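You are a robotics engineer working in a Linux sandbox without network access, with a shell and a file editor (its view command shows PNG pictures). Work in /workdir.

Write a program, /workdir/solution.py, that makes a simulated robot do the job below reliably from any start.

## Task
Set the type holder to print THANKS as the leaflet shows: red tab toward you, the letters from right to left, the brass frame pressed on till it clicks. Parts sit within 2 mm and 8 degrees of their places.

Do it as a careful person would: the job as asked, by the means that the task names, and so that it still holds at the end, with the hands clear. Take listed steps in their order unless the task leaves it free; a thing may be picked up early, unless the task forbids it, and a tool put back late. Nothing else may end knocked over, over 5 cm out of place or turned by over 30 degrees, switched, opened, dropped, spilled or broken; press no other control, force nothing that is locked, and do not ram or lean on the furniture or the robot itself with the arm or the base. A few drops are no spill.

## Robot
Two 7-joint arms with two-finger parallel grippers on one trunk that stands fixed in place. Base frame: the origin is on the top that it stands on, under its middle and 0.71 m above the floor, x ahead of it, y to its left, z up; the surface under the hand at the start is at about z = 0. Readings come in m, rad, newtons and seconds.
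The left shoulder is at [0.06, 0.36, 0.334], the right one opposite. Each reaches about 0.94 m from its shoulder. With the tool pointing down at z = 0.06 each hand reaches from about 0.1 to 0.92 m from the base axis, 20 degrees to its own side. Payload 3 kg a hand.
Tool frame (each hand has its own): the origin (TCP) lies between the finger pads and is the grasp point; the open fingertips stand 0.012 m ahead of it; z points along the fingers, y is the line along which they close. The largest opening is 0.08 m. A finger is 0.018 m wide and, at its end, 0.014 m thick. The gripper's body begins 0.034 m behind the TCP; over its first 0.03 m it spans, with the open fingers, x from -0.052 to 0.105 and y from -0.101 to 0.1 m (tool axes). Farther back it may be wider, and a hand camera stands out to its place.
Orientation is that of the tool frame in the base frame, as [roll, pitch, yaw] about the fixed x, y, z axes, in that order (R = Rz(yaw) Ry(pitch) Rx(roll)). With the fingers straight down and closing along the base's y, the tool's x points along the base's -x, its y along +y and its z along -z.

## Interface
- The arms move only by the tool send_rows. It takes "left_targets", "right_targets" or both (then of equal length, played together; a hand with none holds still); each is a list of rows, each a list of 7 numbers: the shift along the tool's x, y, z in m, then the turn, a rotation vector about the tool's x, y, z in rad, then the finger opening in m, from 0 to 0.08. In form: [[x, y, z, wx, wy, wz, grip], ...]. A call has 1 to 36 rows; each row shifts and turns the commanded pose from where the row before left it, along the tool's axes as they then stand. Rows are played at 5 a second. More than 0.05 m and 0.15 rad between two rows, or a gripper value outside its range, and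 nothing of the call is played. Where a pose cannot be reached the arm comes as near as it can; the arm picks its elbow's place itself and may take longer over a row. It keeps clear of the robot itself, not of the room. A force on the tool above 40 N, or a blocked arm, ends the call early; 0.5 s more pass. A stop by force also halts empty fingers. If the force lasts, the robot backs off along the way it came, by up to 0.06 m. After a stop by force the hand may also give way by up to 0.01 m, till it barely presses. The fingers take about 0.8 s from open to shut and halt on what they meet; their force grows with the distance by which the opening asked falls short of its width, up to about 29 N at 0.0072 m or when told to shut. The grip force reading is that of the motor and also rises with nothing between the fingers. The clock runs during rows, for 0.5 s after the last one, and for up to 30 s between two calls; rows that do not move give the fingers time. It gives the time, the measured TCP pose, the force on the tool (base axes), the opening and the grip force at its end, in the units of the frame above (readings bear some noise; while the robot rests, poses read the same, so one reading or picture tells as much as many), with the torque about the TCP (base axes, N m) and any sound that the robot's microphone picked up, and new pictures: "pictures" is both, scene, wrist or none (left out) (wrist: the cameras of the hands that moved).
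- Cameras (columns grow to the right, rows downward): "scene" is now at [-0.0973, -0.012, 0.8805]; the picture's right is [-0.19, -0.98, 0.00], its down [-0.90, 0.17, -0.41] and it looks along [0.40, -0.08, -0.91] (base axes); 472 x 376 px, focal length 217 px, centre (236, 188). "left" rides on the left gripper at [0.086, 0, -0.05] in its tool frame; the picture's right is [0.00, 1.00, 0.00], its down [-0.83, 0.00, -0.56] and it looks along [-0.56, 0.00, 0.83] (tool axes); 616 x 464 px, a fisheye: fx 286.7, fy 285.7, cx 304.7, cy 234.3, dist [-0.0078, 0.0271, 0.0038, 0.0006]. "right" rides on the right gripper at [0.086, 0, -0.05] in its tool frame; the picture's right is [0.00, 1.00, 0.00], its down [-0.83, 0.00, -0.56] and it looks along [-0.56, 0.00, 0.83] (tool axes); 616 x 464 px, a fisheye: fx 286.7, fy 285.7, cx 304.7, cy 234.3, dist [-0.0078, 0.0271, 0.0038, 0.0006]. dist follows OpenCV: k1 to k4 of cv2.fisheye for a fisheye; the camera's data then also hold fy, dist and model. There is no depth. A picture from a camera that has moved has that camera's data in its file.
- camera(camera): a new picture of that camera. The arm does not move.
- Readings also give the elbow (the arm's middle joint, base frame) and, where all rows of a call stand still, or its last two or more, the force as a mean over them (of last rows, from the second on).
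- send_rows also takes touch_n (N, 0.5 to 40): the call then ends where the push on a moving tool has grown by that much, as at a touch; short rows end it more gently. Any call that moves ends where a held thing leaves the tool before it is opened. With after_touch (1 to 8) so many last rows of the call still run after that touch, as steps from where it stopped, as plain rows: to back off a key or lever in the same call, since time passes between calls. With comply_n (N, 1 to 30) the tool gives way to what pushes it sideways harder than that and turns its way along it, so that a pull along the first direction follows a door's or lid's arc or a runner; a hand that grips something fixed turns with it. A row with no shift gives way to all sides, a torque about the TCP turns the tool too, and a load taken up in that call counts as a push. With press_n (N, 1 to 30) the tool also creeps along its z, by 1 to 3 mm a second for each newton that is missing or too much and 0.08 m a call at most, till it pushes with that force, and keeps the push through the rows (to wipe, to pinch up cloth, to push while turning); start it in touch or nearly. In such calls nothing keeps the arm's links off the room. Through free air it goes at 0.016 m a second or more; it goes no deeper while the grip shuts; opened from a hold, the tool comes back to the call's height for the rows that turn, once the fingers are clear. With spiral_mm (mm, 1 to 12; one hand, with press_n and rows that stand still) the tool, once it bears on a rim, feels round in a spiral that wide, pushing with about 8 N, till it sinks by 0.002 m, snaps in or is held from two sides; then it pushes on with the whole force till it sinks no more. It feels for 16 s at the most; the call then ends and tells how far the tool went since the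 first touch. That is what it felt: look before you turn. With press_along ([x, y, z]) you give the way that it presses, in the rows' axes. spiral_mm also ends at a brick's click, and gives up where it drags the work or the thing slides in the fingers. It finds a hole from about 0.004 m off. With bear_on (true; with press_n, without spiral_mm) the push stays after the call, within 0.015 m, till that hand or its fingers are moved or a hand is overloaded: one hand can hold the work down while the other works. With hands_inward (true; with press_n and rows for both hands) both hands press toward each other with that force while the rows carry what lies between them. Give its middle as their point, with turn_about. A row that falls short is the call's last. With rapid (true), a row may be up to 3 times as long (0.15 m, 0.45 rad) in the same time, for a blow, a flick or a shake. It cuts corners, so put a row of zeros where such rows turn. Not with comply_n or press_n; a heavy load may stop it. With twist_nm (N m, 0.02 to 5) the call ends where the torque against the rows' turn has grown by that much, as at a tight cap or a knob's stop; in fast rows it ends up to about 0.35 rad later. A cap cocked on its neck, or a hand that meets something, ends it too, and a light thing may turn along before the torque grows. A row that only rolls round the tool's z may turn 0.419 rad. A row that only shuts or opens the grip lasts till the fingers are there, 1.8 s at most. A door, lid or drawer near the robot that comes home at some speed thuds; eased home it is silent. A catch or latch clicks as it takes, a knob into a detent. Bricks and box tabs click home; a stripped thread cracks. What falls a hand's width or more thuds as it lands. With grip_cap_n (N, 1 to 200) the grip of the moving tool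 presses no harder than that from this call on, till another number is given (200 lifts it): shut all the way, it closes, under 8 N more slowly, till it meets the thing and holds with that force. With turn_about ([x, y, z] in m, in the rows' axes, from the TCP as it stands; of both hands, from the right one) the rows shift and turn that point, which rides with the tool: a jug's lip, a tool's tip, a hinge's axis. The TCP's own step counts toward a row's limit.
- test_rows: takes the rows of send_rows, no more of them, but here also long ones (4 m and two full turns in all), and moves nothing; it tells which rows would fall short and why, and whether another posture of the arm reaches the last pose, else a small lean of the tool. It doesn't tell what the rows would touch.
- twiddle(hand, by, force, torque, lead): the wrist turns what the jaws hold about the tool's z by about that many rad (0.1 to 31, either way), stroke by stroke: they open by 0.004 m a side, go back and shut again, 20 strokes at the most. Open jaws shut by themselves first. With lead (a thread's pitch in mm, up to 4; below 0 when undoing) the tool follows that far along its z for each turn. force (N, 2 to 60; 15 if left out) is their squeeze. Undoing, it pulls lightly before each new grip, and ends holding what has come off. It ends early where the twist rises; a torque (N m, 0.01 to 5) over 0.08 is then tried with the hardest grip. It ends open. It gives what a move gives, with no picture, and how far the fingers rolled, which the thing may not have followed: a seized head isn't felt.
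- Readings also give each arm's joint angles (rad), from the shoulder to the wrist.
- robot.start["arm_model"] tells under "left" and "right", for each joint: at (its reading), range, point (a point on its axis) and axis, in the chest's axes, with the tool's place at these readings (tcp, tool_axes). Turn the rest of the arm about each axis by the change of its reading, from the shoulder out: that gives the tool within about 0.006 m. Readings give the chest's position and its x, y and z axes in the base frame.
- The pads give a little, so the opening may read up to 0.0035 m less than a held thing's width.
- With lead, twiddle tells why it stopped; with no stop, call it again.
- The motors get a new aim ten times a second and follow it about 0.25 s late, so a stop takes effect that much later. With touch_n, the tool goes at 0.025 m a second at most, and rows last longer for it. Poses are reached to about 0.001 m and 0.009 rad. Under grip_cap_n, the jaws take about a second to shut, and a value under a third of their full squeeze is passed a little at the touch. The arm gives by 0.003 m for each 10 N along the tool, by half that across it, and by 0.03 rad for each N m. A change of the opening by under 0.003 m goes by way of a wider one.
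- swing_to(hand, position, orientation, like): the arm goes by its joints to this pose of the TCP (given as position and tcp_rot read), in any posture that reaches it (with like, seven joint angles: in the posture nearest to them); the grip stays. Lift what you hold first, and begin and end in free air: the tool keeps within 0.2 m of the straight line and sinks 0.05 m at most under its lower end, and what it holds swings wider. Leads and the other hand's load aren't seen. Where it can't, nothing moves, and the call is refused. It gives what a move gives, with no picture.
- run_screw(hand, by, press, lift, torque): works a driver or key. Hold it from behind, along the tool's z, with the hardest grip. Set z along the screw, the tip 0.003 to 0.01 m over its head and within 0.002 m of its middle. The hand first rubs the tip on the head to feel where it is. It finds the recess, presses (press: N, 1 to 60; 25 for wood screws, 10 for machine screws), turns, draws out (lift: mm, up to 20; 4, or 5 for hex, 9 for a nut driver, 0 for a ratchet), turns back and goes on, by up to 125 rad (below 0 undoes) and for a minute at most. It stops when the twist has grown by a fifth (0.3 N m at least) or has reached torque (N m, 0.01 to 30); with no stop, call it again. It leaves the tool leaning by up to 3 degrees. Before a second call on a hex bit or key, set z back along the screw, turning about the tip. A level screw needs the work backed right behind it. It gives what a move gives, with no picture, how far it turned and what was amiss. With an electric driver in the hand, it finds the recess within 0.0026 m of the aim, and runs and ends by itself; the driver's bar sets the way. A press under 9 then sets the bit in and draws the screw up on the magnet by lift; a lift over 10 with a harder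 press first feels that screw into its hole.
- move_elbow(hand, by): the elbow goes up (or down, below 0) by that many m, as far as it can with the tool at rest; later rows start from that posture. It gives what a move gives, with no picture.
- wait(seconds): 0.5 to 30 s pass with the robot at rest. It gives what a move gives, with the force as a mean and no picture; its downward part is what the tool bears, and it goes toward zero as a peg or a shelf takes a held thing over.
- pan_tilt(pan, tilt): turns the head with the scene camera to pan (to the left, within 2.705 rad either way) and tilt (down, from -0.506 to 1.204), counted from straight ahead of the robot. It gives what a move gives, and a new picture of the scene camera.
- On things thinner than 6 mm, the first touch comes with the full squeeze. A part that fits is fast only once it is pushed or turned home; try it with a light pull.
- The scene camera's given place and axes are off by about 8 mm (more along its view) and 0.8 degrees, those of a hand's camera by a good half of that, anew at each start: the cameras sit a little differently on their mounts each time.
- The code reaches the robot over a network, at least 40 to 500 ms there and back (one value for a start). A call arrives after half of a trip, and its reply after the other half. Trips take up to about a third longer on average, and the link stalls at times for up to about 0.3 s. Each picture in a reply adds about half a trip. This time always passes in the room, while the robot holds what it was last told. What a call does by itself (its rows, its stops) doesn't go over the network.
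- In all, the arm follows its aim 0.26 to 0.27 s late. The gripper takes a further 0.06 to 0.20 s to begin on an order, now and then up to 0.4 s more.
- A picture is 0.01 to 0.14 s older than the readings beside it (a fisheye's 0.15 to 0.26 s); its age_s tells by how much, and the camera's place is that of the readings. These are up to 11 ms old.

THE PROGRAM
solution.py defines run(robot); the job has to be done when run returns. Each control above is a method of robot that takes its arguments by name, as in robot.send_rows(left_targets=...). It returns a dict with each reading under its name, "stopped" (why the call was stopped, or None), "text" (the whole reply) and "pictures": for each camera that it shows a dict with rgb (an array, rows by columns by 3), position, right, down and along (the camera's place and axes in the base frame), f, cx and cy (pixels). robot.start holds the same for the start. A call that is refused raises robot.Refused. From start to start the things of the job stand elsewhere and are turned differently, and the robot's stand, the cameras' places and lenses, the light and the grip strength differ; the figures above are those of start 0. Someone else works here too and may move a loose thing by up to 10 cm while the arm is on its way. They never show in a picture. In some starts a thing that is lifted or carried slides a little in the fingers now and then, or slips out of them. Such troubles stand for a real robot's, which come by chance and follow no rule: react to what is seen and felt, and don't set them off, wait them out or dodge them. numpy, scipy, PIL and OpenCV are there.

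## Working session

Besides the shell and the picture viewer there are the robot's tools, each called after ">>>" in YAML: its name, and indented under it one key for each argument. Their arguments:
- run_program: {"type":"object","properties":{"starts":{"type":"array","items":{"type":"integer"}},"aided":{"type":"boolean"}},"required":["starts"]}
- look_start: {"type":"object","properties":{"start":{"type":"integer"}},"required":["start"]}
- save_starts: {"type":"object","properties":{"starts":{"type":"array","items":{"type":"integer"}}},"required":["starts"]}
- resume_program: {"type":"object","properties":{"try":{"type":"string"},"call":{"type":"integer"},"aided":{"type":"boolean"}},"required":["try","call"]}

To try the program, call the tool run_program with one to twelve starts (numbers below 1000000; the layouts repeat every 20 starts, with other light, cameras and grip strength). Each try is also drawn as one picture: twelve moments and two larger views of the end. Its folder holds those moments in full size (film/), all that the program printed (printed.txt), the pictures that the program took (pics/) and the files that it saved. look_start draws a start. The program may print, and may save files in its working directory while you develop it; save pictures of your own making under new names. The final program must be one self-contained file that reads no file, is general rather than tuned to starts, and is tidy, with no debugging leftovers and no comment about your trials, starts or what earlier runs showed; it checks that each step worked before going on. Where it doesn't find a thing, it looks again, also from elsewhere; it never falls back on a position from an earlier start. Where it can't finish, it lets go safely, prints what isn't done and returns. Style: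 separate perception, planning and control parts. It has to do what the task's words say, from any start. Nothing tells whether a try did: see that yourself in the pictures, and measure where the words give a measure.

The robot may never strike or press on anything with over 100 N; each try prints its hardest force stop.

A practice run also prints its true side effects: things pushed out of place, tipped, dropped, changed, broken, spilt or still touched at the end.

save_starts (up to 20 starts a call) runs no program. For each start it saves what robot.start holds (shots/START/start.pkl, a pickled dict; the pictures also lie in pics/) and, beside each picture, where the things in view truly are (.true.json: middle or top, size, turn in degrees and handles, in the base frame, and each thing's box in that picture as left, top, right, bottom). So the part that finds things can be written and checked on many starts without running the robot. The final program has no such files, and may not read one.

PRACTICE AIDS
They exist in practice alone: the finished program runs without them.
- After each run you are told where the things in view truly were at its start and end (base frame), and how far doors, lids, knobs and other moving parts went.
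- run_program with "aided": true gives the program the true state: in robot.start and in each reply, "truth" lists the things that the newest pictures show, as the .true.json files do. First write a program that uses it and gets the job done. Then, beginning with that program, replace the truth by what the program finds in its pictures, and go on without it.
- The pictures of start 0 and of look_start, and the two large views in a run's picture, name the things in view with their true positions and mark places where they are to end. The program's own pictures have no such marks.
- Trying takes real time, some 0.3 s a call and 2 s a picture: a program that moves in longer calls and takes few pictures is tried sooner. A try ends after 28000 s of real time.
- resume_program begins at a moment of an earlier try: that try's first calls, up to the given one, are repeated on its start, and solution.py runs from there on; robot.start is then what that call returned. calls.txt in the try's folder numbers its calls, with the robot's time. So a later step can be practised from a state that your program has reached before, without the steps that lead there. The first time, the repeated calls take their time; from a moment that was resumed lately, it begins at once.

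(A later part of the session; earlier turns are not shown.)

```bash
cd /workdir; cat src/h_scene.py src/hh_tracking.py src/i_reach.py
```

```text
# =============================================================================
# Perception: the whole scene
# =============================================================================
LEAFLET_WIDTH, LEAFLET_HEIGHT, LEAFLET_MARGIN = 0.445, 0.28, 0.013
LEAST_CLUTTER = 10 * MM
LEAST_LARGE_SCORE = 0.38


class Trouble(Exception):
    """A step did not go as planned; the scene has to be looked at afresh."""


@dataclass
class Scene:
    """What stands where. A thing that a hand holds is listed where it was taken from."""

    grid: Grid
    clutter: np.ndarray
    board: Thing
    holder: Thing
    frame: Thing
    blocks: list = field(default_factory=list)
    filled: set = field(default_factory=set)

    @property
    def seated(self):
        return [Thing(BLOCK, self.holder.pose @ pocket(index), WORD[index]) for index in self.filled]

    def missing_letters(self):
        return [letter for index, letter in enumerate(WORD) if index not in self.filled]

    def word_blocks(self):
        """The loose blocks that are needed or, being unread, may be."""
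        missing = self.missing_letters()
        return [block for block in self.blocks if missing and block.letter in (None, *missing)]

    def things(self, *without):
        loose = [thing for thing in (self.board, self.holder, self.frame, *self.blocks) if thing not in without]
        return loose + (self.seated if self.holder in loose else [])

    def near(self, thing, *without):
        """The other things that may hide a part of it."""
        return [other for other in self.things(thing, self.board, *without)
                if other.gap_to(thing.position[None])[0] < 0.12]

    def replace(self, old, new):
        self.blocks = [new if block is old else block for block in self.blocks]
        self.holder, self.frame = (new if thing is old else thing for thing in (self.holder, self.frame))


def seat_error(thing, seat, half_turn):
    """The largest distance of a corner from where it is when the thing is seated."""
    turns = (0, np.pi) if half_turn else (0,)
    here = transform(thing.pose, thing.shape.corners)
    return min(np.linalg.norm(transform(seat @ turn(z=angle), thing.shape.corners) - here, axis=1).max()
               for angle in turns)


def is_seated(block, holder, index):
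    return (block.letter == WORD[index] and
            seat_error(block, holder.pose @ pocket(index), block.letter in HALF_TURN_LETTERS) < 3.5 * MM)


def frame_is_on(frame, holder):
    seat = holder.pose @ FRAME_SEAT
    heights = transform(inverse(seat) @ frame.pose, FRAME.corners)[:, 2] - FRAME.corners[:, 2]
    return seat_error(frame, seat, True) < 5 * MM and heights.max() < 2 * MM


def levelled(thing):
    """The thing without a tilt that is only noise."""
    if tilt_of(thing.pose) > 2 * DEG:
        return thing
    return thing.at(pose(thing.position) @ turn(z=yaw_of(thing.pose)))


def stood_level(block, views, others):
    """A block that is seen nearly upright, set level on the table or the board if that fits."""
    floor = BOARD_HEIGHT * (block.position[2] > POCKET_DEPTH + BOARD_HEIGHT / 2)
    level = block.at(pose([*block.position[:2], floor + POCKET_DEPTH]) @ turn(z=yaw_of(block.pose)))
    if tilt_of(block.pose) > 10 * DEG or distance(level.pose, block.pose) > 3 * MM:
        return block
    views = nearest_views(block.position, views, 6)
    level = fit(level, views, RESTING, others, (3, 2, 2))
    return level if agreement(level, views, others) > 0.8 * agreement(block, views, others) else block


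def leaflet_heights(points, grid, board):
    """The heights of the leaning leaflet, from the plane that most high points lie on."""
    heights = np.zeros(grid.shape, np.float32)
    points = points[(points[:, 2] > 20 * MM) & (board.gap_to(points * (1, 1, 0)) > 30 * MM)]
    best = np.zeros(0, bool)
    for picks in np.random.default_rng(0).integers(len(points) or 1, size=(300 * (len(points) > 0), 3)):
        normal = unit(np.cross(*(points[picks[1:]] - points[picks[0]])))
        if 0.1 < abs(normal[2]) < 0.8:
            best = max(best, np.abs((points - points[picks[0]]) @ normal) < 2.5 * MM, key=np.sum)
    if best.sum() < 600:
        return heights
    middle = points[best].mean(0)
    normal = np.linalg.svd(points[best] - middle, full_matrices=False)[2][2]
    along = unit(np.cross(normal, UP))
    along *= np.sign((middle - board.position) @ along)
    printed = points[best & (points[:, 2] > min(45 * MM, middle[2]))]
    near_end = np.percentile((printed - middle) @ along, 0.7) - LEAFLET_MARGIN
    cells = grid.cells() - middle
    beside = (cells @ along > near_end) & (cells @ along < near_end + LEAFLET_WIDTH)
    return np.clip(5 * MM - cells @ normal / normal[2], 0, LEAFLET_HEIGHT).astype(np.float32) * beside


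def unexplained(points, things):
    """Whether each point lies apart from all of the things."""
    apart = np.ones(len(points), bool)
    for thing in things:
        apart &= thing.gap_to(points) > 4.5 * MM
    return apart


def clutter_heights(points, grid):
    """A height map from stray edge points; what stands high is taken to widen downward."""
    company = cKDTree(points).query_ball_point(points, 5 * MM, return_length=True)
    points = points[company >= np.where(points[:, 2] > 20 * MM, 22, 8)]
    heights = grid.highest(np.c_[points[:, :2], np.maximum(points[:, 2] + MM, LEAST_CLUTTER)])
    cone = np.where(heights > 40 * MM, heights, 0)
    for _ in range(int(0.05 / grid.cell)):
        cone = np.maximum(cone, grid.grown(cone, grid.cell) - 2.2 * grid.cell)
    return np.maximum(heights, cone)


def is_over_a_pocket(block, holder):
    misses = [offset(holder.pose @ pocket(index), block.pose)[:2] for index in range(len(WORD))]
    return tilt_of(block.pose) < 20 * DEG and np.linalg.norm(misses, axis=1).min() < 6 * MM


def is_plausible(block, others):
    """It neither floats nor sinks into something else."""
    skin = block.skin
    solid = [other for other in others if not (other.shape is HOLDER and is_over_a_pocket(block, other))]
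    sunk = any(np.mean(other.gap_to(skin) == 0) > 0.25 for other in solid)
    borne = block.bottom < 15 * MM or any(other.gap_to(skin).min() < 3 * MM for other in others)
    return borne and not sunk and block.bottom > -4 * MM


def pocket_block(holder, index, views, others):
    """The block that stands in a pocket, if one does."""
    guess = Thing(BLOCK, holder.pose @ pocket(index))
    views = nearest_views(transform(guess.pose, LETTER_LEVEL * UP), views, 4)
    readings = [read_letter(guess.at(guess.pose @ shift(x * MM, y * MM)), views, others)
                for x, y in itertools.product((0, -1.2, 1.2), repeat=2)]
    block, _ = max(readings, key=lambda reading: reading[1] or 0)
    if block.letter is None:
        return None
    return fit(block, views, spread(2, 3, 3, 3), others, (3, 2, 2))


def find_stamp(views, grid, leaflet, brassy_points, before):
    """The holder and the frame; the pictures of them on the leaflet do not count."""
    coarse = Grid(grid.cells().mean((0, 1)), np.array(grid.shape) * grid.cell / 2, 3 * MM)

    def guesses(shape):
        return [guess for guess in colour_guesses(shape, views, coarse, 6) if not grid.read(leaflet, guess[:3, 3])][:2]

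    score, frame = find_large(FRAME, guesses(FRAME), views)
    if score < 0.7:
        leaning = find_large(FRAME, leaning_guesses(brassy_points, views), views)
        score, frame = max((score, frame), leaning, key=lambda pair: pair[0])
    if score < LEAST_LARGE_SCORE:
        raise Trouble("the frame is not to be seen")
    last_seen, letters = ([before.holder.pose], before.seated) if before else ([], [])
    score, holder = find_large(HOLDER, guesses(HOLDER) + last_seen, views, [frame, *letters])
    if score < LEAST_LARGE_SCORE:
        raise Trouble("the holder is not to be seen")
    return levelled(holder), frame


def filled_pockets(scene, views, before):
    """The pockets that hold their letters; one that the frame covers is taken to be as before."""
    filled, covered = set(), frame_leans_on_holder(scene)
    for index in range(len(WORD)):
        block = pocket_block(scene.holder, index, views, scene.things(scene.board))
        if block and is_seated(block, scene.holder, index) or covered and before and index in before.filled:
            filled.add(index)
    return filled


def frame_leans_on_holder(scene):
    high_points = scene.frame.skin[scene.frame.skin[:, 2] > scene.holder.position[2]]
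    return len(high_points) > 0 and scene.holder.gap_to(high_points).min() < 18 * MM


def add_blocks(scene, seeds, views):
    """List the blocks that are found at the seeds; the doubtful ones too while letters are lacking."""
    def add(block):
        if is_plausible(block, scene.things()):
            scene.blocks.append(stood_level(block, views, scene.things(scene.board)))

    doubtful = []
    for seed in seeds[scene.board.gap_to(seeds) < 0.22]:
        if all(block.gap_to(seed[None])[0] > 6 * MM for block in scene.blocks):
            score, block = find_block(seed, views, scene.things(scene.board))
            if score > 0.42:
                add(block)
            elif score > 0.28:
                doubtful.append((score, block))
    for _, block in sorted(doubtful, key=lambda pair: -pair[0]):
        if len(scene.word_blocks()) < len(scene.missing_letters()):
            add(block)


def read_scene(views, grid, board, before=None):
    """Everything on the table, from views all over it."""
    points, cues = edge_points(views, grid, np.r_[-6:54:2, 54:130:3] * MM)
    leaflet = leaflet_heights(points, grid, board)
    stray = grid.read(grid.grown(leaflet, 6 * MM), points) == 0
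    holder, frame = find_stamp(views, grid, leaflet, points[stray & (cues[:, BRASS] > 0.3)], before)
    scene = Scene(grid, None, board, holder, frame)
    scene.filled = filled_pockets(scene, views, before)

    stray &= unexplained(points, scene.things())
    taken = np.maximum(leaflet, grid.highest(np.vstack([thing.skin for thing in scene.things()])))
    add_blocks(scene, block_seeds(points[stray], cues[stray], views, grid, taken)[:16], views)
    # The like edges of neighbouring pockets match each other and show as points in the air.
    over_holder = holder.gap_to(points * (1, 1, 0) + holder.position[2] * UP) < MM
    points = points[stray & ~over_holder & unexplained(points, scene.blocks) & (points[:, 2] > -3 * MM)]
    scene.clutter = np.maximum(leaflet, clutter_heights(points, grid))
    return scene


# =============================================================================
# Perception: following a known thing in a single close view
# =============================================================================
NEARLY_RESTING = spread(4, 0.25, 2, 6)
LEAST_SCORE = {BLOCK: 0.35, HOLDER: 0.55, FRAME: 0.45}


def score_of(thing, view, others):
    return (block_score if thing.shape is BLOCK else agreement)(thing, [view], others)


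def find_again(thing, view, others, span=5 * MM, yaws=(0,)):
    """The thing as the view shows it near where it should be; Trouble if it is not there."""
    prior = RESTING if tilt_of(thing.pose) < DEG else NEARLY_RESTING
    guesses = [thing, snap(thing, [view], span, yaws)]
    found = [fit(guess, [view], prior, others, (5, 4, 3, 2, 2)) for guess in guesses]
    scores = [score_of(each, view, others) for each in found]
    if max(scores) < LEAST_SCORE[thing.shape]:
        raise Trouble(f"the {thing.shape.name} is not where it was")
    return found[int(scores[1] > scores[0] + 0.05)]


def reread(thing, view, others):
    """A block with its letter as a close view shows it, if that leaves no doubt."""
    if thing.shape is not BLOCK:
        return thing
    block, sureness = read_letter(thing, [view], others)
    return block if block.letter and (sureness or 0) > 0.86 else thing


def find_held(held, view):
    """How a thing lies between the fingers, in the tool's frame; it may have slid down or turned."""
    level_axes = turn(z=yaw_of(view.tool @ FINGERS_DOWN))[:3, :3]
    play = np.r_[np.array([0.5, 0.4, 2.5]) * MM, np.array([0.3, 5, 0.3]) * DEG]
    prior = block_diag(level_axes.T, level_axes.T) / play[:, None]
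    found = []
    for drop, angle in itertools.product((0, 3, 6), (0, -8, 8)):
        guess = held.at(raised(view.tool @ turn(y=angle * DEG) @ held.pose, -drop * MM))
        guess = fit(guess, [view], prior, reaches=(6, 4, 3, 2))
        found.append((agreement(guess, [view]) - 0.004 * drop - 0.002 * abs(angle), guess))
    score, best = max(found, key=lambda pair: pair[0])
    if score < 0.3:
        raise Trouble(f"the {held.shape.name} is not seen between the fingers")
    return best.at(inverse(view.tool) @ best.pose)


# =============================================================================
# Planning: where an arm can go
# =============================================================================
class Reach:
    """A rough model of an arm's reach, for ranking poses and for turning the right way round."""

    WRIST_BACK, WRIST_ASIDE = 0.207, 0.088

    def __init__(self, start, side):
        chest = pose(start["chest position"], np.transpose(start["chest axes"]))
        shoulders = {name: transform(chest, start["arm_model"][name]["point"][1]) for name in ("left", "right")}
        self.shoulder = shoulders.pop(side)
        self.other_shoulder, = shoulders.values()
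        self.outward = 1 if side == "left" else -1
        self.refused = []

    def bearing(self, tool):
        way = tool[..., :3, 3] - self.shoulder
        return np.arctan2(way[..., 1], way[..., 0])

    def easy_yaw(self, tool):
        """The hand's yaw at this place with the last joint in the middle of its range."""
        return self.bearing(tool) - self.outward * 45 * DEG

    def yaw(self, tool):
        easy = self.easy_yaw(tool)
        return easy + wrap(yaw_of(tool @ FINGERS_DOWN) - easy)

    def straight_posture(self, tool):
        """Rough joint angles for a high pose, with the elbow over the line from shoulder to hand."""
        first, last = -self.outward * (self.bearing(tool) - np.array([0, self.yaw(tool)]))
        return np.r_[first, np.array([-20, 0, 120, 0, 80]) * DEG, last]

    def strain(self, tool):
        """0 for an easy pose, 1 at the end of the arm's reach."""
        along = tool[..., :3, 2]
        back = tool[..., :3, 3] - self.WRIST_BACK * along
        inward = (self.shoulder - back) * (1, 1, 0)
        aside = unit(inward - along * (inward * along).sum(-1, keepdims=True))
        span = np.linalg.norm(back + self.WRIST_ASIDE * aside - self.shoulder, axis=-1)
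        twist = np.abs(self.yaw(tool) - self.easy_yaw(tool)) / DEG
        apart = np.linalg.norm((back - self.other_shoulder)[..., :2], axis=-1)
        return np.max([0 * span, (0.3 - span) / 0.08, (span - 0.62) / 0.08, (twist - 105) / 35,
                       (0.32 - apart) / 0.13, (0.2 - back[..., 0]) / 0.15], 0)

    def cost(self, tool):
        """A cost for the strain; infinite near the poses that the arm is known not to reach."""
        strain = self.strain(tool)
        for refused in self.refused:
            strain = np.where((np.abs(tool - refused) < (0.2, 0.2, 0.2, 0.025)).all((-1, -2)), np.inf, strain)
        return np.where(strain < 1.15, 1.5 * strain ** 2, np.inf)

    def stages(self, start, end, step, angle):
        """Poses on the way to the end, the last one included; the way bends round the shoulder."""
        ways = np.array([start[:3, 3], end[:3, 3]]) - self.shoulder
        radii, bearings = np.hypot(*ways.T[:2]), np.arctan2(ways[:, 1], ways[:, 0])
        length = np.linalg.norm([np.ptp(radii), np.ptp(bearings) * radii.max(), np.ptp(ways[:, 2])])
        yaws = np.array([self.yaw(start), self.yaw(end)])
        tilts = np.array([offset(turn(z=yaw), tool @ FINGERS_DOWN)[3:] for yaw, tool in zip(yaws, (start, end))])
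        turning = np.hypot(yaws[1] - yaws[0], np.linalg.norm(tilts[1] - tilts[0]))
        count = int(np.ceil(max(length / step, turning / angle, 1)))
        shares = [np.array([1 - share, share]) for share in np.arange(1, count + 1) / count]
        places = [pose(self.shoulder) @ turn(z=share @ bearings) @ shift(share @ radii, 0, share @ ways[:, 2])
                  for share in shares]
        return [pose(place[:3, 3]) @ turn(z=share @ yaws) @ turn(*share @ tilts) @ FINGERS_DOWN
                for place, share in zip(places, shares)]

    def parking(self):
        return tool_pose((self.shoulder[0] + 0.28, self.shoulder[1] + self.outward * 0.24, 0.42))


def camera_at(lens_mount, eye, yaw, pitch):
    """The tool pose that puts the camera at the eye."""
    tool = tool_pose((0, 0, 0), yaw, pitch)
    return placed(tool, eye - transform(tool, lens_mount[:3, 3]))


def aimed_at(lens_mount, target, yaw, pitch, away):
    """The tool pose from which the camera looks straight at the target."""
    along = (tool_pose((0, 0, 0), yaw, pitch) @ lens_mount)[:3, 2]
    return camera_at(lens_mount, target - away * along, yaw, pitch)
```

```bash
cd /workdir; cat src/j_planning.py
```

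```text
# =============================================================================
# Planning: room for the hand
# =============================================================================
@dataclass
class Part:
    """Points on a moving part, how far its skin may lie from them, and the room it wants."""

    points: np.ndarray
    slack: float
    wanted: float

    def outermost(self):
        return self.points[ConvexHull(self.points).vertices]


def skin_of(solids, spacing):
    return np.vstack([surface_points(solid, spacing) for solid in solids])


@functools.cache
def hand_parts(width, opening):
    """The fingers over their whole stroke, the hand and the wrist."""
    both = np.concatenate([finger_solids(width), finger_solids(opening)], 1)
    fingers = np.stack([both.min(1), both.max(1)], 1)
    tips = np.vstack([skin_of(fingers[::4], 3.3 * MM), skin_of(fingers, 7 * MM)])
    return [Part(tips, 0, 4 * MM), Part(skin_of(HAND_SOLIDS, 12 * MM), 5 * MM, 10 * MM),
            Part(skin_of(WRIST_SOLIDS, 40 * MM), 12 * MM, 20 * MM)]


class Terrain:
    """The scene as a height map, grown by several radii to tell how near things come."""

    RADII = np.array([0, 1.5, 3, 6, 12, 24]) * MM
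    ASIDE = np.float32([0, 0.8, 2.3, 4.5, 9, 18]) * MM
    LEAST_ROOM = 0.38

    def __init__(self, scene, *without):
        self.grid = scene.grid
        skins = np.vstack([thing.skin for thing in scene.things(*without)])
        self.heights = np.maximum(scene.clutter, self.grid.highest(skins))
        self.layers = np.dstack([self.grid.grown(self.heights, radius) for radius in self.RADII])

    def room(self, tools, part, every=1):
        """For each pose, the part's distance from everything as a share of what it wants."""
        points = transform(tools, part.points[::every]).astype(np.float32)
        above = np.maximum(points[..., 2:] - self.grid.read(self.layers, points), 0)
        aside = np.maximum(self.ASIDE - np.float32(part.slack), 0)
        return np.sqrt((above ** 2 + aside ** 2).reshape(len(tools), -1).min(1)) / part.wanted

    def risk(self, tools, parts):
        """For each pose, a cost for lack of room; infinite where the hand does not fit."""
        risks = np.zeros(len(tools))
        for every, part in itertools.product((23, 5, 1), parts):
            fitting = np.flatnonzero(risks < np.inf)
            for chunk in np.split(fitting, range(200, len(fitting), 200)) if len(fitting) else []:
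                room = self.room(tools[chunk], part, every)
                lack = 2 * ramp(room, 1, 0) ** 2 * (every == 1)
                risks[chunk] += np.where(room < self.LEAST_ROOM, np.inf, lack)
        return risks

    def shows(self, point, eye):
        line = point + np.linspace(0.06, 1, 60)[:, None] * (eye - point)
        return (line[:, 2] > self.grid.read(self.heights, line)).all()

    def route(self, reach, start, end, opening, held=None):
        """Up, across and down to the end, no higher than is needed."""
        fingers, *others = hand_parts(opening, opening)
        parts = [Part(fingers.points[::3], 5 * MM, 15 * MM), *others]
        if held:
            parts.append(Part(transform(held.pose, skin_of(held.shape.solids, 7 * MM)), 9 * MM, 15 * MM))
        for height in np.arange(min(start[2, 3], end[2, 3]), 0.4, 0.02):
            up, over = (raised(tool, max(height - tool[2, 3], 0)) for tool in (start, end))
            way = np.array(reach.stages(up, over, 12 * MM, 6 * DEG))
            if all(self.room(way, part).min() > 0.85 for part in parts):
                break
        return [up] * (distance(start, up) > MM) + [over] * (distance(over, end) > MM) + [end]


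# =============================================================================
# Planning: grips
# =============================================================================
PAD_MIDDLE = 3.5 * MM
PAD = surface_points(box(16, 0, (-4, 11)), 2.5 * MM)
PAD_RIM = surface_points(box(21, 0, (-8, 13.5)), 1.5 * MM)
STEEPEST_HAND, STEEPEST_PINCH = 58 * DEG, 22 * DEG
GENTLE_SQUEEZE, FULL_SQUEEZE = 12, 200


@dataclass
class Grips:
    """Tool poses in a thing's own frame that share a closing axis and an opening, and their costs."""

    width: float
    opening: float
    holds: np.ndarray
    costs: np.ndarray
    arm: "Arm" = None
    force: float = FULL_SQUEEZE

    @property
    def parts(self):
        return hand_parts(self.width, self.opening)

    def costing(self, more):
        """With these costs added, and without the grips that they rule out."""
        costs = self.costs + more
        return replace(self, holds=self.holds[costs < np.inf], costs=costs[costs < np.inf])


def covered(solids, axis, points):
    """For each point and box, whether the box lies behind the point along the axis."""
    inside = (points[..., None, :] >= solids[:, 0]) & (points[..., None, :] <= solids[:, 1])
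    return np.delete(inside, axis, -1).all(-1)


def pinches(solids, axis, angles, spots):
    """Grips across an axis, with the pads' middle at each spot and turned by each angle."""
    closing = [turn(z=np.pi / 2), np.eye(4), turn(x=np.pi / 2)][axis]
    turns = [closing @ turn(y=angle * DEG) @ turn(z=flip) @ FINGERS_DOWN @ shift(z=-PAD_MIDDLE)
             for angle in angles for flip in (0, np.pi)]
    holds = np.array([pose(spot) @ turned for spot in spots for turned in turns])
    sizes = (solids[:, 1] - solids[:, 0])[:, axis]
    widths = (covered(solids, axis, transform(holds, PAD_RIM)).any(1) * sizes).max(1)
    touching = covered(solids, axis, transform(holds, PAD)) & (sizes == widths[:, None])[:, None]
    contact = touching.any(2).mean(1)
    costs = np.where(contact > 0.28, 1.2 * (1 - contact), np.inf)
    return [Grips(width, width + 2 * play, holds, costs).costing(np.where(widths == width, extra, np.inf))
            for width in np.unique(sizes) for play, extra in ((6 * MM, 0), (2.5 * MM, 0.6))]


def spots_at(x, y, z):
    return np.array(list(itertools.product(x, y, z))) * MM


@functools.cache
def grips_of(shape):
    if shape is BLOCK:
        across, along, angles = (-6, -3, 0, 3, 6), np.arange(-9.5, 15, 3), range(0, 360, 5)
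        wood, whole = shape.solids[:2], np.array([box(13, 15, (-12, 16))])
        upright = [pinches(wood, 0, angles, spots_at([0], across, along)),
                   pinches(wood, 1, angles, spots_at(across, [0], along))]
        lengthwise = pinches(whole, 2, angles[::3], spots_at(across, across, [2]))
        groups = sum(upright, []) + [grips.costing(1) for grips in lengthwise]
    else:
        angles, along = range(-20, 21, 5), range(-30, 31, 10)
        groups = [grips.costing(cost) for depth, cost in ((2, 1.0), (0.5, 0.4), (-1.5, 0), (-3.5, 0))
                  for grips in pinches(shape.solids[:1], 1, angles, spots_at(along, [0], [depth]))]
    return [grips.costing(np.abs(grips.holds[:, 0, 3]) / (40 * MM)) for grips in groups if len(grips.holds)]


def rolled(grips, angle):
    """The grips with one finger lower than the other."""
    roll = shift(z=PAD_MIDDLE) @ turn(x=angle * DEG) @ shift(z=-PAD_MIDDLE)
    return replace(grips, opening=grips.width + 15 * MM, holds=grips.holds @ roll)


def twisted(grips, angle, block):
    """The grips turned about the vertical, so that they meet the block's corners."""
    holds = turn(*angle * DEG * block.pose[2, :3]) @ grips.holds
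    span = 2 * np.abs((BLOCK.corners - holds[0, :3, 3]) @ holds[0, :3, 1]).max()
    return replace(grips, width=BLOCK_WIDTH, opening=round(span + 7 * MM, 3), holds=holds)


def askew_grips(thing):
    """Grips with the hand turned against the thing's faces: loose, but they fit in tight places."""
    roomy = [grips.costing(2) for grips in grips_of(thing.shape) if grips.opening - grips.width > 10 * MM]
    if thing.shape is not BLOCK:
        return [rolled(grips, angle) for grips in roomy for angle in (-10, -6, 6, 10)]
    gentle = [replace(grips, force=GENTLE_SQUEEZE) for grips in roomy]
    return ([rolled(grips, angle) for grips in gentle for angle in (-20, -12, 12, 20)] +
            [twisted(grips, angle, thing) for grips in gentle for angle in (-35, -18, 18, 35)])


def backed_off(tool, by):
    """The tool drawn back upward, keeping between the planes of its fingers."""
    across = tool[:3, 1]
    return pose(by * unit(UP - across * across[2])) @ tool


# =============================================================================
# Planning: moving a thing
# =============================================================================
TAB_TOWARD_ROBOT = turn(z=-np.pi / 2)
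STANDING = np.eye(4)
LYING = [turn(y=90 * DEG), turn(y=-90 * DEG), turn(x=103 * DEG), turn(x=-103 * DEG)]
# How far a standing block may lean about its x and its y axis and still fall back.
TIPPING = np.array([37, 29]) * DEG
HOOK_OPENING, HOOK_SPOTS = 24 * MM, spots_at((-20, 0, 20), [0], (0, 2.5))
SAFE_COST, HOPELESS_COST, DETOUR_GAIN = 2.4, 8.0, 0.5


@dataclass
class Plan:
    """An arm grips the thing at hold and lets it go at goal; it then comes to rest.

    later is the cost of the next stage, stages_left the number of stages still to come.
    """

    cost: float
    thing: Thing
    grips: Grips
    hold: np.ndarray
    goal: np.ndarray
    rest: np.ndarray
    later: float = 0.0
    stages_left: int = 0
    is_drag: bool = False

    @property
    def arm(self):
        return self.grips.arm

    @property
    def take(self):
        return self.thing.pose @ self.hold

    @property
    def leave(self):
        return self.goal @ self.hold

    @property
    def space(self):
        """Points in the room that the plan needs."""
        hand = np.vstack([part.points for part in self.grips.parts[:2]])
        return np.vstack([transform(self.take, hand), transform(self.leave, hand), self.thing.at(self.rest).skin])


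def rank_of(cost, later):
    return cost + 0.4 * later


def ranked(plans):
    return sorted(plans, key=lambda plan: rank_of(plan.cost, plan.later))


def one_of_each_kind(items, kind_of):
    kinds = {}
    for item in items:
        kinds.setdefault(kind_of(item), item)
    return list(kinds.values())


def kind_of_grip(arm, hold, fineness):
    return arm.side, *np.round(fineness * hold[:3, :3]).ravel()


def over_board(board, points, margin):
    inside = np.abs(transform(inverse(board.pose), points)) < BOARD.solids[0, 1] - margin
    return inside[..., :2].all(-1)


def seats_for(scene, thing):
    """The poses in which a block or the frame is in its place; the next free pocket for an unread block."""
    if thing.shape is FRAME:
        seat, half_turn = FRAME_SEAT, True
    else:
        seat = pocket(WORD.index(thing.letter or scene.missing_letters()[0]))
        half_turn = thing.letter in (None, *HALF_TURN_LETTERS)
    return [scene.holder.pose @ seat @ turn(z=angle) for angle in (0, np.pi)[:1 + half_turn]]


def holder_is_ready(scene):
    """The tab points toward the robot, and no pocket hangs over the board's edge."""
    holder = scene.holder
    pockets = transform(holder.pose, [pocket(index)[:3, 3] for index in range(len(WORD))])
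    borne = holder.bottom < 3 * MM or over_board(scene.board, pockets, 6 * MM).all()
    turned = np.linalg.norm(offset(placed(TAB_TOWARD_ROBOT, holder.position), holder.pose)[3:])
    return borne and tilt_of(holder.pose) < 2 * DEG and turned < 15 * DEG


def bare_board_costs(grips, holds, thing):
    """For each hold, a cost for the hand's nearness to a bare board on which the thing rests."""
    tools = thing.pose @ holds
    tips, hand = (transform(tools, part.outermost)[..., 2].min(1) - thing.bottom for part in grips.parts[:2])
    fits = ((tilt_of(tools @ FINGERS_DOWN) < STEEPEST_HAND) & (np.abs(tools[:, 2, 1]) < np.sin(STEEPEST_PINCH))
            & (tips > 2 * MM) & (hand > 4 * MM - BOARD_HEIGHT))
    return np.where(fits, 2 * ramp(tips, 4 * MM, 0) ** 2 + ramp(hand, 10 * MM, -BOARD_HEIGHT), np.inf)


def releases(choice, thing, leans):
    """Ways to let the thing go on a bare board so that it falls into its pose, best first.

    Each holds the cost, the grips, the hold and the thing as it leans.
    """
    found = []
    for grips, lean in itertools.product(choice, leans):
        axis = grips.holds[0, :3, 1]
        tipping = TIPPING[np.abs(axis[:2]).argmax()]
        if abs(lean) < tipping - 7 * DEG:
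            leaning = thing.at(thing.pose @ turn(*lean * axis))
            costs = grips.costs + 2 * (lean / tipping) ** 2
            ranks = costs + bare_board_costs(grips, grips.holds, leaning)
            found += [(ranks[index], costs[index], grips, grips.holds[index], leaning)
                      for index in np.flatnonzero(ranks < np.inf)]
    found = [release[1:] for release in sorted(found, key=lambda release: release[0])[:2000]]
    return one_of_each_kind(found, lambda release: kind_of_grip(release[1].arm, release[3].pose @ release[2], 4))


class Planner:
    """Finds ways to move one thing toward its place or, with room_for, out of that plan's way."""

    def __init__(self, scene, arms, thing, ignored=(), room_for=None):
        self.scene, self.arms, self.thing = scene, arms, thing
        self.terrain = Terrain(scene, thing, *ignored)
        self.goes_aside = room_for is not None
        space = room_for.space if room_for else np.zeros((0, 3))
        self.reserved = scene.grid.grown(scene.grid.highest(space[space[:, 2] < 60 * MM]), 15 * MM) > 0
        self.known_places = {}

    def hand_costs(self, grips, tools, steepest=STEEPEST_HAND):
        """For each tool pose, a cost for the hand's lean, the arm's strain and the lack of room."""
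        lean = tilt_of(tools @ FINGERS_DOWN) / steepest
        costs = np.where(lean <= 1, 0.3 * lean ** 2, np.inf) + grips.arm.reach.cost(tools)
        costs[costs < np.inf] += self.terrain.risk(tools[costs < np.inf], grips.parts)
        return costs

    def for_arms(self, choice, costs_of):
        """The grips for each of the arms, with more costs."""
        choice = [replace(grips, arm=arm) for grips in choice for arm in self.arms]
        choice = [grips.costing(costs_of(grips)) for grips in choice]
        return [grips for grips in choice if len(grips.holds)]

    def pick_ups(self, choice):
        return self.for_arms(choice, lambda grips: self.hand_costs(grips, self.thing.pose @ grips.holds))

    def to_seats(self, choice):
        """Plans that put the thing into its place with one of the grips."""
        plans = []
        for seat, grips in itertools.product(seats_for(self.scene, self.thing), choice):
            grips = grips.costing(self.hand_costs(grips, seat @ grips.holds, 21 * DEG))
            plans += [Plan(cost, self.thing, grips, hold, seat, seat) for cost, hold in zip(grips.costs, grips.holds)]
        return ranked(plans)

    def free_places(self, lie, yaws, step, margin):
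        """Poses of the thing on free parts of the board, and their costs."""
        board = self.scene.board
        height = board.position[2] - self.thing.at(lie).bottom
        spots = transform(board.pose, Grid((0, 0), BOARD.solids[0, 1, :2], step).cells().reshape(-1, 3))
        places = np.array([pose([*spot[:2], height]) @ turn(z=yaw) @ lie for spot in spots for yaw in yaws])
        return self.unblocked(places[over_board(board, transform(places, self.thing.shape.corners), margin).all(1)])

    def unblocked(self, places):
        """The places that nothing else takes up, and a cost for being hemmed in."""
        grid, outline = self.scene.grid, transform(places, skin_of(self.thing.shape.solids, 10 * MM))
        blocked = grid.read(self.terrain.layers, outline).max(1) > BOARD_HEIGHT + 2 * MM
        free = ~blocked[:, 3] & ~grid.read(self.reserved, outline).any(1)
        return places[free], blocked[free] @ (0, 0, 0, 0, 0.8, 0.4)

    def places(self, lie):
        """Where the thing may come to rest in this lie, with the costs of that and of the next stage."""
        if self.thing.shape is HOLDER:
            places, costs = self.free_places(lie, [yaw_of(TAB_TOWARD_ROBOT)], 6 * MM, -6 * MM)
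            way = np.linalg.norm(places[:, :2, 3] - self.thing.position[:2], axis=1)
            return places, costs + way / (30 * MM), 0 * costs
        if lie.tobytes() not in self.known_places:
            places, costs = self.free_places(lie, np.arange(0, 360, 15) * DEG, 15 * MM, 10 * MM)
            self.known_places[lie.tobytes()] = places, costs, self.later_costs(lie, places)
        return self.known_places[lie.tobytes()]

    def later_costs(self, lie, places):
        """The cost of taking the thing from each of the places on to its next stage."""
        resting = self.thing.at(lie)
        choice = self.for_arms(grips_of(resting.shape), lambda grips: bare_board_costs(grips, grips.holds, resting))
        plans = self.to_seats(choice) if lie is STANDING else self.onto_board(choice, STANDING)
        plans = [plan for plan in plans if plan.later < HOPELESS_COST]
        costs = np.full(len(places), HOPELESS_COST)
        for plan in one_of_each_kind(plans, lambda plan: kind_of_grip(plan.arm, plan.hold, 2))[:10]:
            known = plan.cost - bare_board_costs(plan.grips, plan.hold[None], resting)
            open_to_it = costs > known
            costs[open_to_it] = np.minimum(costs[open_to_it],
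                                           known + self.hand_costs(plan.grips, places[open_to_it] @ plan.hold))
        return costs

    def onto_board(self, choice, lie, leaning=True):
        """Plans that set the thing down on the board with one of the grips."""
        leans = np.arange(-28, 29, 4) * DEG if leaning and self.thing.shape is BLOCK else [0]
        stages_left, plans = 1 if lie is STANDING else 2, []
        for cost, grips, hold, thing in releases(choice, self.thing.at(lie), leans)[:16]:
            places, costs, later = self.places(lie)
            goals = places @ inverse(lie) @ thing.pose
            goals[:, 2, 3] = self.scene.board.position[2] - thing.bottom
            costs = cost + costs + grips.arm.reach.cost(goals @ hold)
            chosen = np.argsort(rank_of(costs, later))[:min(1000, np.isfinite(costs).sum())]
            costs[chosen] += self.terrain.risk(goals[chosen] @ hold, grips.parts)
            plans += [Plan(costs[i], self.thing, grips, hold, goals[i], places[i], later[i], stages_left)
                      for i in chosen if costs[i] < np.inf]
        return ranked(plans)

    def drags(self):
        """Plans that hook a finger into the window of a leaning frame and pull it downhill till it lies flat."""
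        frame = self.thing.pose @ turn(z=np.pi * (self.thing.pose[2, 1] > 0))
        slope = np.arctan2(-frame[2, 1], frame[2, 2])
        if not 10 * DEG < slope < 65 * DEG:
            return []
        flat = pose([*frame[:2, 3], USUAL_HEIGHT[FRAME]]) @ turn(z=yaw_of(frame))
        rests = np.array([flat @ shift(y=pull * MM) for pull in range(25, 75, 5)])
        rests, costs = self.unblocked(rests[over_board(self.scene.board, rests[:, :3, 3], 10 * MM)])
        later, askew, plans = self.later_costs(STANDING, rests), min(slope, 30 * DEG), []
        for arm, flip, (along, _, shallower) in itertools.product(self.arms, (0, np.pi), HOOK_SPOTS):
            hand = shift(along, HOOK_OPENING / 2) @ turn(z=flip) @ FINGERS_DOWN
            height = 7 * MM - WINDOW_HALF * np.sin(askew) + shallower
            take = frame @ turn(x=askew) @ shift(0, 7 * MM, height) @ hand
            leaves = rests @ shift(0, WINDOW_HALF, 6 * MM) @ hand
            hold = inverse(self.thing.pose) @ take
            cost = abs(along) / (40 * MM) + shallower / (4 * MM)
            grips = Grips(HOOK_OPENING, HOOK_OPENING, hold[None], np.array([cost]), arm)
            totals = costs + grips.costs + self.hand_costs(grips, take[None]) + self.hand_costs(grips, leaves)
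            plans += [Plan(totals[i], self.thing, grips, hold, leaves[i] @ inverse(hold), rests[i], later[i], 1, True)
                      for i in np.flatnonzero(totals < np.inf)]
        return ranked(plans)

    def stages(self):
        """Plans into the seat, then those that stand the thing up, then those that lay it in the open."""
        shape = self.thing.shape
        for askew in (False, True):
            choice = self.pick_ups(askew_grips(self.thing) if askew else grips_of(shape))
            if not (askew or self.goes_aside) and (shape is FRAME or self.thing.letter):
                yield self.to_seats(choice)
            for lies in ([STANDING], LYING)[:1 + (shape is BLOCK)]:
                plans = ranked(plan for lie in lies for plan in self.onto_board(choice, lie, not askew))
                yield [plan for plan in plans if self.goes_aside or plan.later < HOPELESS_COST]
            if shape is FRAME and not askew:
                yield self.drags()

    def plans(self, safe_cost=SAFE_COST):
        """The safe plans of the first stage that has any; else all of them, the least risky first."""
        risky = []
        for plans in self.stages():
            safe_cost = min([safe_cost] + [max(plan.cost, plan.later) - DETOUR_GAIN for plan in risky])
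            safe = [plan for plan in plans if max(plan.cost, 0 if self.goes_aside else plan.later + 0.2) < safe_cost]
            if safe:
                return safe
            risky += plans
        return sorted(risky, key=lambda plan: plan.cost + plan.later + 1.5 * plan.stages_left)


def letter_views(scene, arms, block):
    """Arms and tool poses from which the camera faces the block's letter, best first."""
    face, normal = transform(block.pose, LETTER_LEVEL * UP), block.pose[:3, 2]
    terrain, found = Terrain(scene), []
    for arm in arms:
        tools = np.array([aimed_at(arm.lens.mount, face, yaw * DEG, pitch * DEG, 0.15)
                          for yaw in range(0, 360, 15) for pitch in (-30, -15, 0, 15)])
        eyes = (tools @ arm.lens.mount)[:, :3, 3]
        facing = unit(eyes - face) @ normal
        risks = terrain.risk(raised(tools, -15 * MM), hand_parts(FULL_OPENING, FULL_OPENING))
        costs = np.where(facing > 0.5, 3 * (1 - facing), np.inf) + arm.reach.cost(tools) + risks
        found += [(cost, arm, tool) for cost, tool, eye in zip(costs, tools, eyes)
                  if cost < np.inf and terrain.shows(face, eye)]
    return [view[1:] for view in sorted(found, key=lambda view: view[0])]
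```

```bash
cd /workdir; cat src/k_control.py src/l_handling.py
```

```text
# =============================================================================
# Control: one arm
# =============================================================================
FULL_OPENING = 0.08
MOST_ROWS = 36
TRAVEL_HEIGHT = 0.38
OUT_OF_REACH = "out of reach"
# Joint angles at the parking pose from which the elbow stays up on the way to the board.
HOME_POSTURE = np.array([0, -44, -33, 138, -21, 81, -20]) * DEG


class Arm:
    """Moves a hand through poses given in the base frame, and takes its pictures."""

    def __init__(self, robot, side):
        self.robot, self.side = robot, side
        self.reach = Reach(robot.start, side)
        self.read(robot.start)
        self.aim = self.asked = self.tool
        self.opening, self.lens = FULL_OPENING, None

    def read(self, reply):
        self.reply = reply
        self.tool = pose(reply[f"{self.side}_position"],
                         Rotation.from_euler("xyz", reply[f"{self.side}_tcp_rot"]).as_matrix())
        self.gap = reply[f"{self.side}_finger_gap"]
        self.joints = np.array(reply[f"{self.side}_joint angles"])

    def height_over(self, target):
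        return self.tool[2, 3] - target[2, 3]

    def rows(self, poses, step, angle):
        """Rows through the poses, with a still row at each corner."""
        rows, last = [], self.aim
        for target in poses:
            rows += [[0.0] * 6] * bool(rows)
            for stage in self.reach.stages(last, target, step, angle):
                rows.append(offset(last, stage).tolist())
                last = stage
        return [row + [float(self.opening)] for row in rows]

    def send(self, rows, **options):
        """Play the rows; why the hand did not get to their end, or None."""
        self.read(self.robot.send_rows(**{f"{self.side}_targets": rows}, **options))
        self.asked = functools.reduce(np.matmul, [nudge(row[:6]) for row in rows], self.aim)
        missed = (np.abs(offset(self.asked, self.tool)) > spread(3, 3, 1.5, 1.5)).any()
        stopped = self.reply["stopped"] or (OUT_OF_REACH if missed and OUT_OF_REACH in self.reply["text"] else None)
        self.aim = self.tool if stopped or "press_n" in options else self.asked
        return stopped

    def still(self, count):
        return [[0.0] * 6 + [float(self.opening)]] * count

    def move(self, *poses, step=0.04):
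        """Go through the poses; Trouble if the hand is stopped on the way."""
        rows = self.rows(poses, step, 0.13)
        for first in range(0, len(rows), MOST_ROWS):
            stopped = self.send(rows[first:first + MOST_ROWS])
            if stopped == OUT_OF_REACH:
                self.read(self.robot.move_elbow(hand=self.side, by=0.4))
                self.aim = self.tool
                stopped = self.send(self.rows([self.asked], step, 0.13)[:MOST_ROWS])
            if stopped:
                raise Trouble(f"the {self.side} hand did not get there ({stopped.split(';')[0]})")

    def can_follow(self, poses):
        rows = self.rows(poses, 0.2, 0.8)
        rows = [row for row in rows if any(row[:6])] or rows
        try:
            reply = self.robot.test_rows(**{f"{self.side}_targets": rows})
        except self.robot.Refused:
            return False
        return "fall short" not in reply["text"]

    def look(self, *poses):
        """Go through the poses, come to rest and take a picture."""
        if poses:
            self.move(*poses)
        self.send(self.still(2), pictures="wrist")
        if distance(self.aim, self.tool) > 2.5 * MM:
            self.aim = self.tool
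        picture = self.reply["pictures"][self.side]
        self.lens = self.lens or Lens(picture, self.tool)
        return View(self.lens, picture["rgb"], self.tool, self.gap)

    def grip(self, opening, force=FULL_SQUEEZE):
        self.opening = min(opening, FULL_OPENING)
        self.send(self.still(2), grip_cap_n=force)

    def settle(self, target, tolerance, tries=3):
        """Correct the aim till the hand's reading is at the target."""
        for _ in range(tries):
            miss = offset(self.tool, target)
            if np.linalg.norm(miss[:3]) < tolerance and np.linalg.norm(miss[3:]) < 0.5 * DEG:
                break
            self.move(self.aim @ nudge(miss))

    def feel_toward(self, target, force, step):
        """Go slowly to the target; whether something was touched before."""
        step = max(step, distance(self.aim, target) / (MOST_ROWS - 1))
        return bool(self.send(self.rows([target], step, 0.05), touch_n=force))

    def press(self, force, **options):
        """Push straight down with this force; whether a click was heard."""
        self.send(self.still(4), press_n=force, press_along=(-self.aim[2, :3]).tolist(), **options)
        return any(sound in str(self.reply.get("heard")) for sound in ("snap", "click"))

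    def park(self):
        """Raise the hand clear of everything and take it out of the way, in its usual posture."""
        parking = self.reach.parking()
        if distance(self.tool, parking) > 0.02:
            self.rise()
            self.opening = FULL_OPENING
            self.send(self.rows([parking], 0.045, 0.145)[:MOST_ROWS])
        if distance(self.tool, parking) > 0.02 or np.abs(self.joints - HOME_POSTURE).max() > 15 * DEG:
            self.swing(parking, HOME_POSTURE)

    def swing(self, target, posture):
        angles = Rotation.from_matrix(target[:3, :3]).as_euler("xyz")
        self.read(self.robot.swing_to(hand=self.side, position=target[:3, 3].tolist(),
                                      orientation=angles.tolist(), like=posture.tolist()))
        self.aim = self.tool

    def come_down_straight(self, target):
        """Start afresh and go to the target from high above it, in a straight posture."""
        opening, above = self.opening, placed(target, [*target[:2, 3], TRAVEL_HEIGHT])
        self.park()
        with contextlib.suppress(self.robot.Refused):
            self.swing(above, self.reach.straight_posture(above))
        self.opening = opening
        self.move(above, target)

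    def rise(self):
        """Go straight up to the travel height; where the joints do not allow it, ease the wrist too."""
        top = raised(self.aim, TRAVEL_HEIGHT - self.aim[2, 3])
        for target in (top, tool_pose(top[:3, 3], self.reach.easy_yaw(top))):
            if self.tool[2, 3] < TRAVEL_HEIGHT - 0.03:
                self.send(self.rows([target], 0.04, 0.13)[:MOST_ROWS])

    def unwind(self):
        """Start afresh from the parking pose once the shoulder has wound itself up."""
        if abs(self.joints[2]) > 40 * DEG:
            self.park()


# =============================================================================
# Control: picking up and putting down
# =============================================================================
HOVER = 45 * MM
SQUEEZE = 9 * MM
TOUCH_FORCE = 5


class Mover:
    """Carries out one plan, looking before and after each part of it."""

    def __init__(self, scene, terrain, plan):
        self.scene, self.terrain, self.plan = scene, terrain, plan
        self.arm, self.thing, self.grips = plan.arm, plan.thing, plan.grips
        self.held = self.taken_at = self.trying = None

    def route(self, end):
        return self.terrain.route(self.arm.reach, self.arm.aim, end, self.grips.opening, self.held)

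    def tool_for(self, thing_pose):
        return thing_pose @ inverse(self.held.pose)

    def can_reach(self, *tools):
        """Whether the arm can go down to these poses, one after the other."""
        poses = [self.arm.aim]
        for tool in tools:
            poses += self.terrain.route(self.arm.reach, poses[-1], backed_off(tool, HOVER), self.grips.opening)
            poses += [tool, raised(tool, HOVER)]
        return self.arm.can_follow(poses[1:])

    @property
    def is_holding(self):
        return self.held is not None and self.arm.gap > self.grips.width - 3.5 * MM

    def check_grip(self):
        if not self.is_holding or self.arm.gap > self.grips.opening - 4 * MM:
            raise Trouble(f"the {self.thing.shape.name} is not held as it should be")

    def approach(self):
        """Bring the hand over the thing; whether the arm can go on from the posture that it arrives in."""
        arm, plan, hover = self.arm, self.plan, backed_off(self.plan.take, HOVER)
        arm.opening, self.trying = self.grips.opening, plan.take
        arm.move(*self.route(hover))
        if not self.can_reach(plan.take, plan.leave):
            arm.come_down_straight(hover)
        self.trying = None
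        return self.can_reach(plan.take, plan.leave)

    def reach_for(self):
        """Bring the open fingers round the thing; it as it is seen, or None if that calls for a new plan."""
        arm, thing, hold = self.arm, self.thing, self.plan.hold
        view, others = arm.look(), self.scene.near(thing)
        seen = find_again(thing, view, others)
        read = reread(seen, view, others)
        if read.letter != thing.letter or seat_error(read, thing.pose, read.letter in HALF_TURN_LETTERS) > 4 * MM:
            self.scene.replace(thing, read)
            return None
        target = self.trying = seen.pose @ hold
        arm.move(backed_off(target, 28 * MM))
        arm.settle(backed_off(target, 28 * MM), 1.2 * MM)
        if not arm.feel_toward(arm.aim @ inverse(arm.tool) @ target, TOUCH_FORCE, 5 * MM):
            arm.settle(target, MM, 2)
        elif arm.height_over(target) < 2 * MM:
            arm.move(raised(arm.aim, MM))
        else:
            raise Trouble(f"the fingers met something beside the {thing.shape.name}")
        return seen

    def pick_up(self, seen):
        arm, hold = self.arm, self.plan.hold
        arm.grip(self.grips.width - SQUEEZE, self.grips.force)
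        self.taken_at = arm.tool
        self.held = seen.at(inverse(hold @ nudge(offset(seen.pose @ hold, arm.tool) * (1, 0, 1, 0, 1, 0))))
        self.check_grip()
        arm.move(raised(arm.aim, HOVER), step=0.015)
        self.check_grip()
        self.trying = None

    def let_go(self):
        """Open the fingers and draw back."""
        self.arm.grip(self.grips.opening)
        self.held = None
        self.arm.move(backed_off(self.arm.aim, HOVER), step=0.02)

    def set_down(self):
        tool = self.tool_for(self.plan.goal)
        self.arm.move(*self.route(raised(tool, HOVER)))
        self.check_grip()
        self.arm.move(raised(tool, 12 * MM), step=0.02)
        self.arm.feel_toward(raised(tool, -6 * MM), 2.5, MM)
        self.let_go()
        self.see_where_it_rests()

    def drag(self):
        """Pull, then ease the finger off the thing and draw it out."""
        arm = self.arm
        start = arm.aim
        arm.feel_toward(self.plan.leave, 15, 3 * MM)
        eased = pose(3 * MM * unit((start - arm.aim)[:3, 3])) @ arm.aim
        arm.move(eased, raised(eased, HOVER), step=0.02)
        self.trying = None
        self.see_where_it_rests()

    def see_where_it_rests(self):
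        view, expected = self.arm.look(), self.thing.at(self.plan.rest)
        others = self.scene.near(expected, self.thing)
        seen = find_again(expected, view, others, 12 * MM, range(-18, 19, 6))
        self.scene.replace(self.thing, reread(seen, view, others))

    def put_back(self):
        """After trouble: leave what is still held where it came from, else below the hand."""
        arm = self.arm
        if self.is_holding and distance(arm.tool, self.taken_at) > 5 * MM:
            with contextlib.suppress(Trouble):
                arm.move(raised(arm.aim, 30 * MM))
                arm.move(*self.route(raised(self.taken_at, HOVER)))
                arm.move(raised(self.taken_at, 8 * MM), step=0.02)
        if self.is_holding:
            arm.feel_toward(raised(arm.aim, self.taken_at[2, 3] - arm.aim[2, 3] - 15 * MM), 2.5, MM)
        if self.held:
            self.let_go()

    def aim_at_seat(self, seat, outlook):
        """From the outlook, see the holder and the held thing together; the tool's pose for the seat."""
        scene = self.scene
        view = self.arm.look(*self.route(outlook @ self.tool_for(scene.holder.pose @ seat)))
        self.check_grip()
        self.held = find_held(self.held, view)
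        others = [self.held.at(view.tool @ self.held.pose), *scene.seated, *scene.near(scene.holder, self.thing)]
        scene.holder = find_again(scene.holder, view, others, yaws=(-3, 0, 3))
        return self.tool_for(scene.holder.pose @ seat)

    def line_up(self, tool, height):
        """Go across till over the pose, then down to this height above it."""
        arm, above = self.arm, raised(tool, height)
        arm.move(raised(tool, arm.aim[2, 3] - tool[2, 3]), above, step=0.02)
        arm.settle(above, 0.4 * MM, 4)

    def insert_block(self):
        arm, scene, index = self.arm, self.scene, WORD.index(self.thing.letter)
        seat = inverse(scene.holder.pose) @ self.plan.goal
        for _ in range(3):
            tool = self.aim_at_seat(seat, shift(z=36 * MM))
            self.line_up(tool, POCKET_DEPTH + 3 * MM)
            arm.feel_toward(arm.aim @ inverse(arm.tool) @ raised(tool, -3 * MM), TOUCH_FORCE, MM)
            if arm.height_over(tool) > 2 * MM:
                arm.press(10, spiral_mm=3)
            if arm.height_over(tool) < 3 * MM:
                break
            arm.move(raised(arm.aim, 25 * MM), step=0.01)
        else:
            raise Trouble(f"the {WORD[index]} does not go into its pocket")
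        self.let_go()
        view = arm.look()
        others = scene.near(scene.holder, self.thing) + scene.seated
        placed_block = self.thing.at(scene.holder.pose @ seat)
        scene.holder = find_again(scene.holder, view, [placed_block, *others], yaws=(-3, 0, 3))
        block = pocket_block(scene.holder, index, [view], others)
        if not (block and is_seated(block, scene.holder, index)):
            raise Trouble(f"the {WORD[index]} does not sit in its pocket")
        scene.blocks.remove(self.thing)
        scene.filled.add(index)

    def press_frame_on(self):
        arm, scene = self.arm, self.scene
        seat = inverse(scene.holder.pose) @ self.plan.goal
        sides = [shift(*side * scene.holder.pose[:2, 1], 42 * MM) for side in (-75 * MM, 75 * MM)]
        tools = [side @ self.tool_for(self.plan.goal) for side in sides]
        outlook = sides[np.argmin([distance(tool, arm.tool) + (arm.reach.strain(tool) > 1) for tool in tools])]
        for _ in range(3):
            tool = self.aim_at_seat(seat, outlook)
            self.line_up(tool, 18 * MM)
            clicked = arm.press(14, spiral_mm=3)
            if not clicked and arm.height_over(tool) < 8 * MM:
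                clicked = arm.press(25)
            if clicked or arm.height_over(tool) < MM:
                break
            arm.move(raised(tool, 42 * MM), step=0.01)
        else:
            raise Trouble("the frame does not click on")
        self.let_go()
        view = arm.look()
        seen = find_again(self.thing.at(scene.holder.pose @ seat), view, scene.seated)
        scene.frame = seen if clicked else fit(seen, [view], LOOSE, scene.seated)
        if not frame_is_on(scene.frame, scene.holder):
            raise Trouble("the frame does not sit on the holder")

    def carry_out(self):
        seen = self.reach_for()
        if not seen:
            return
        if self.plan.is_drag:
            self.drag()
            return
        self.pick_up(seen)
        if self.plan.stages_left:
            self.set_down()
        elif self.thing.shape is BLOCK:
            self.insert_block()
        else:
            self.press_frame_on()
```

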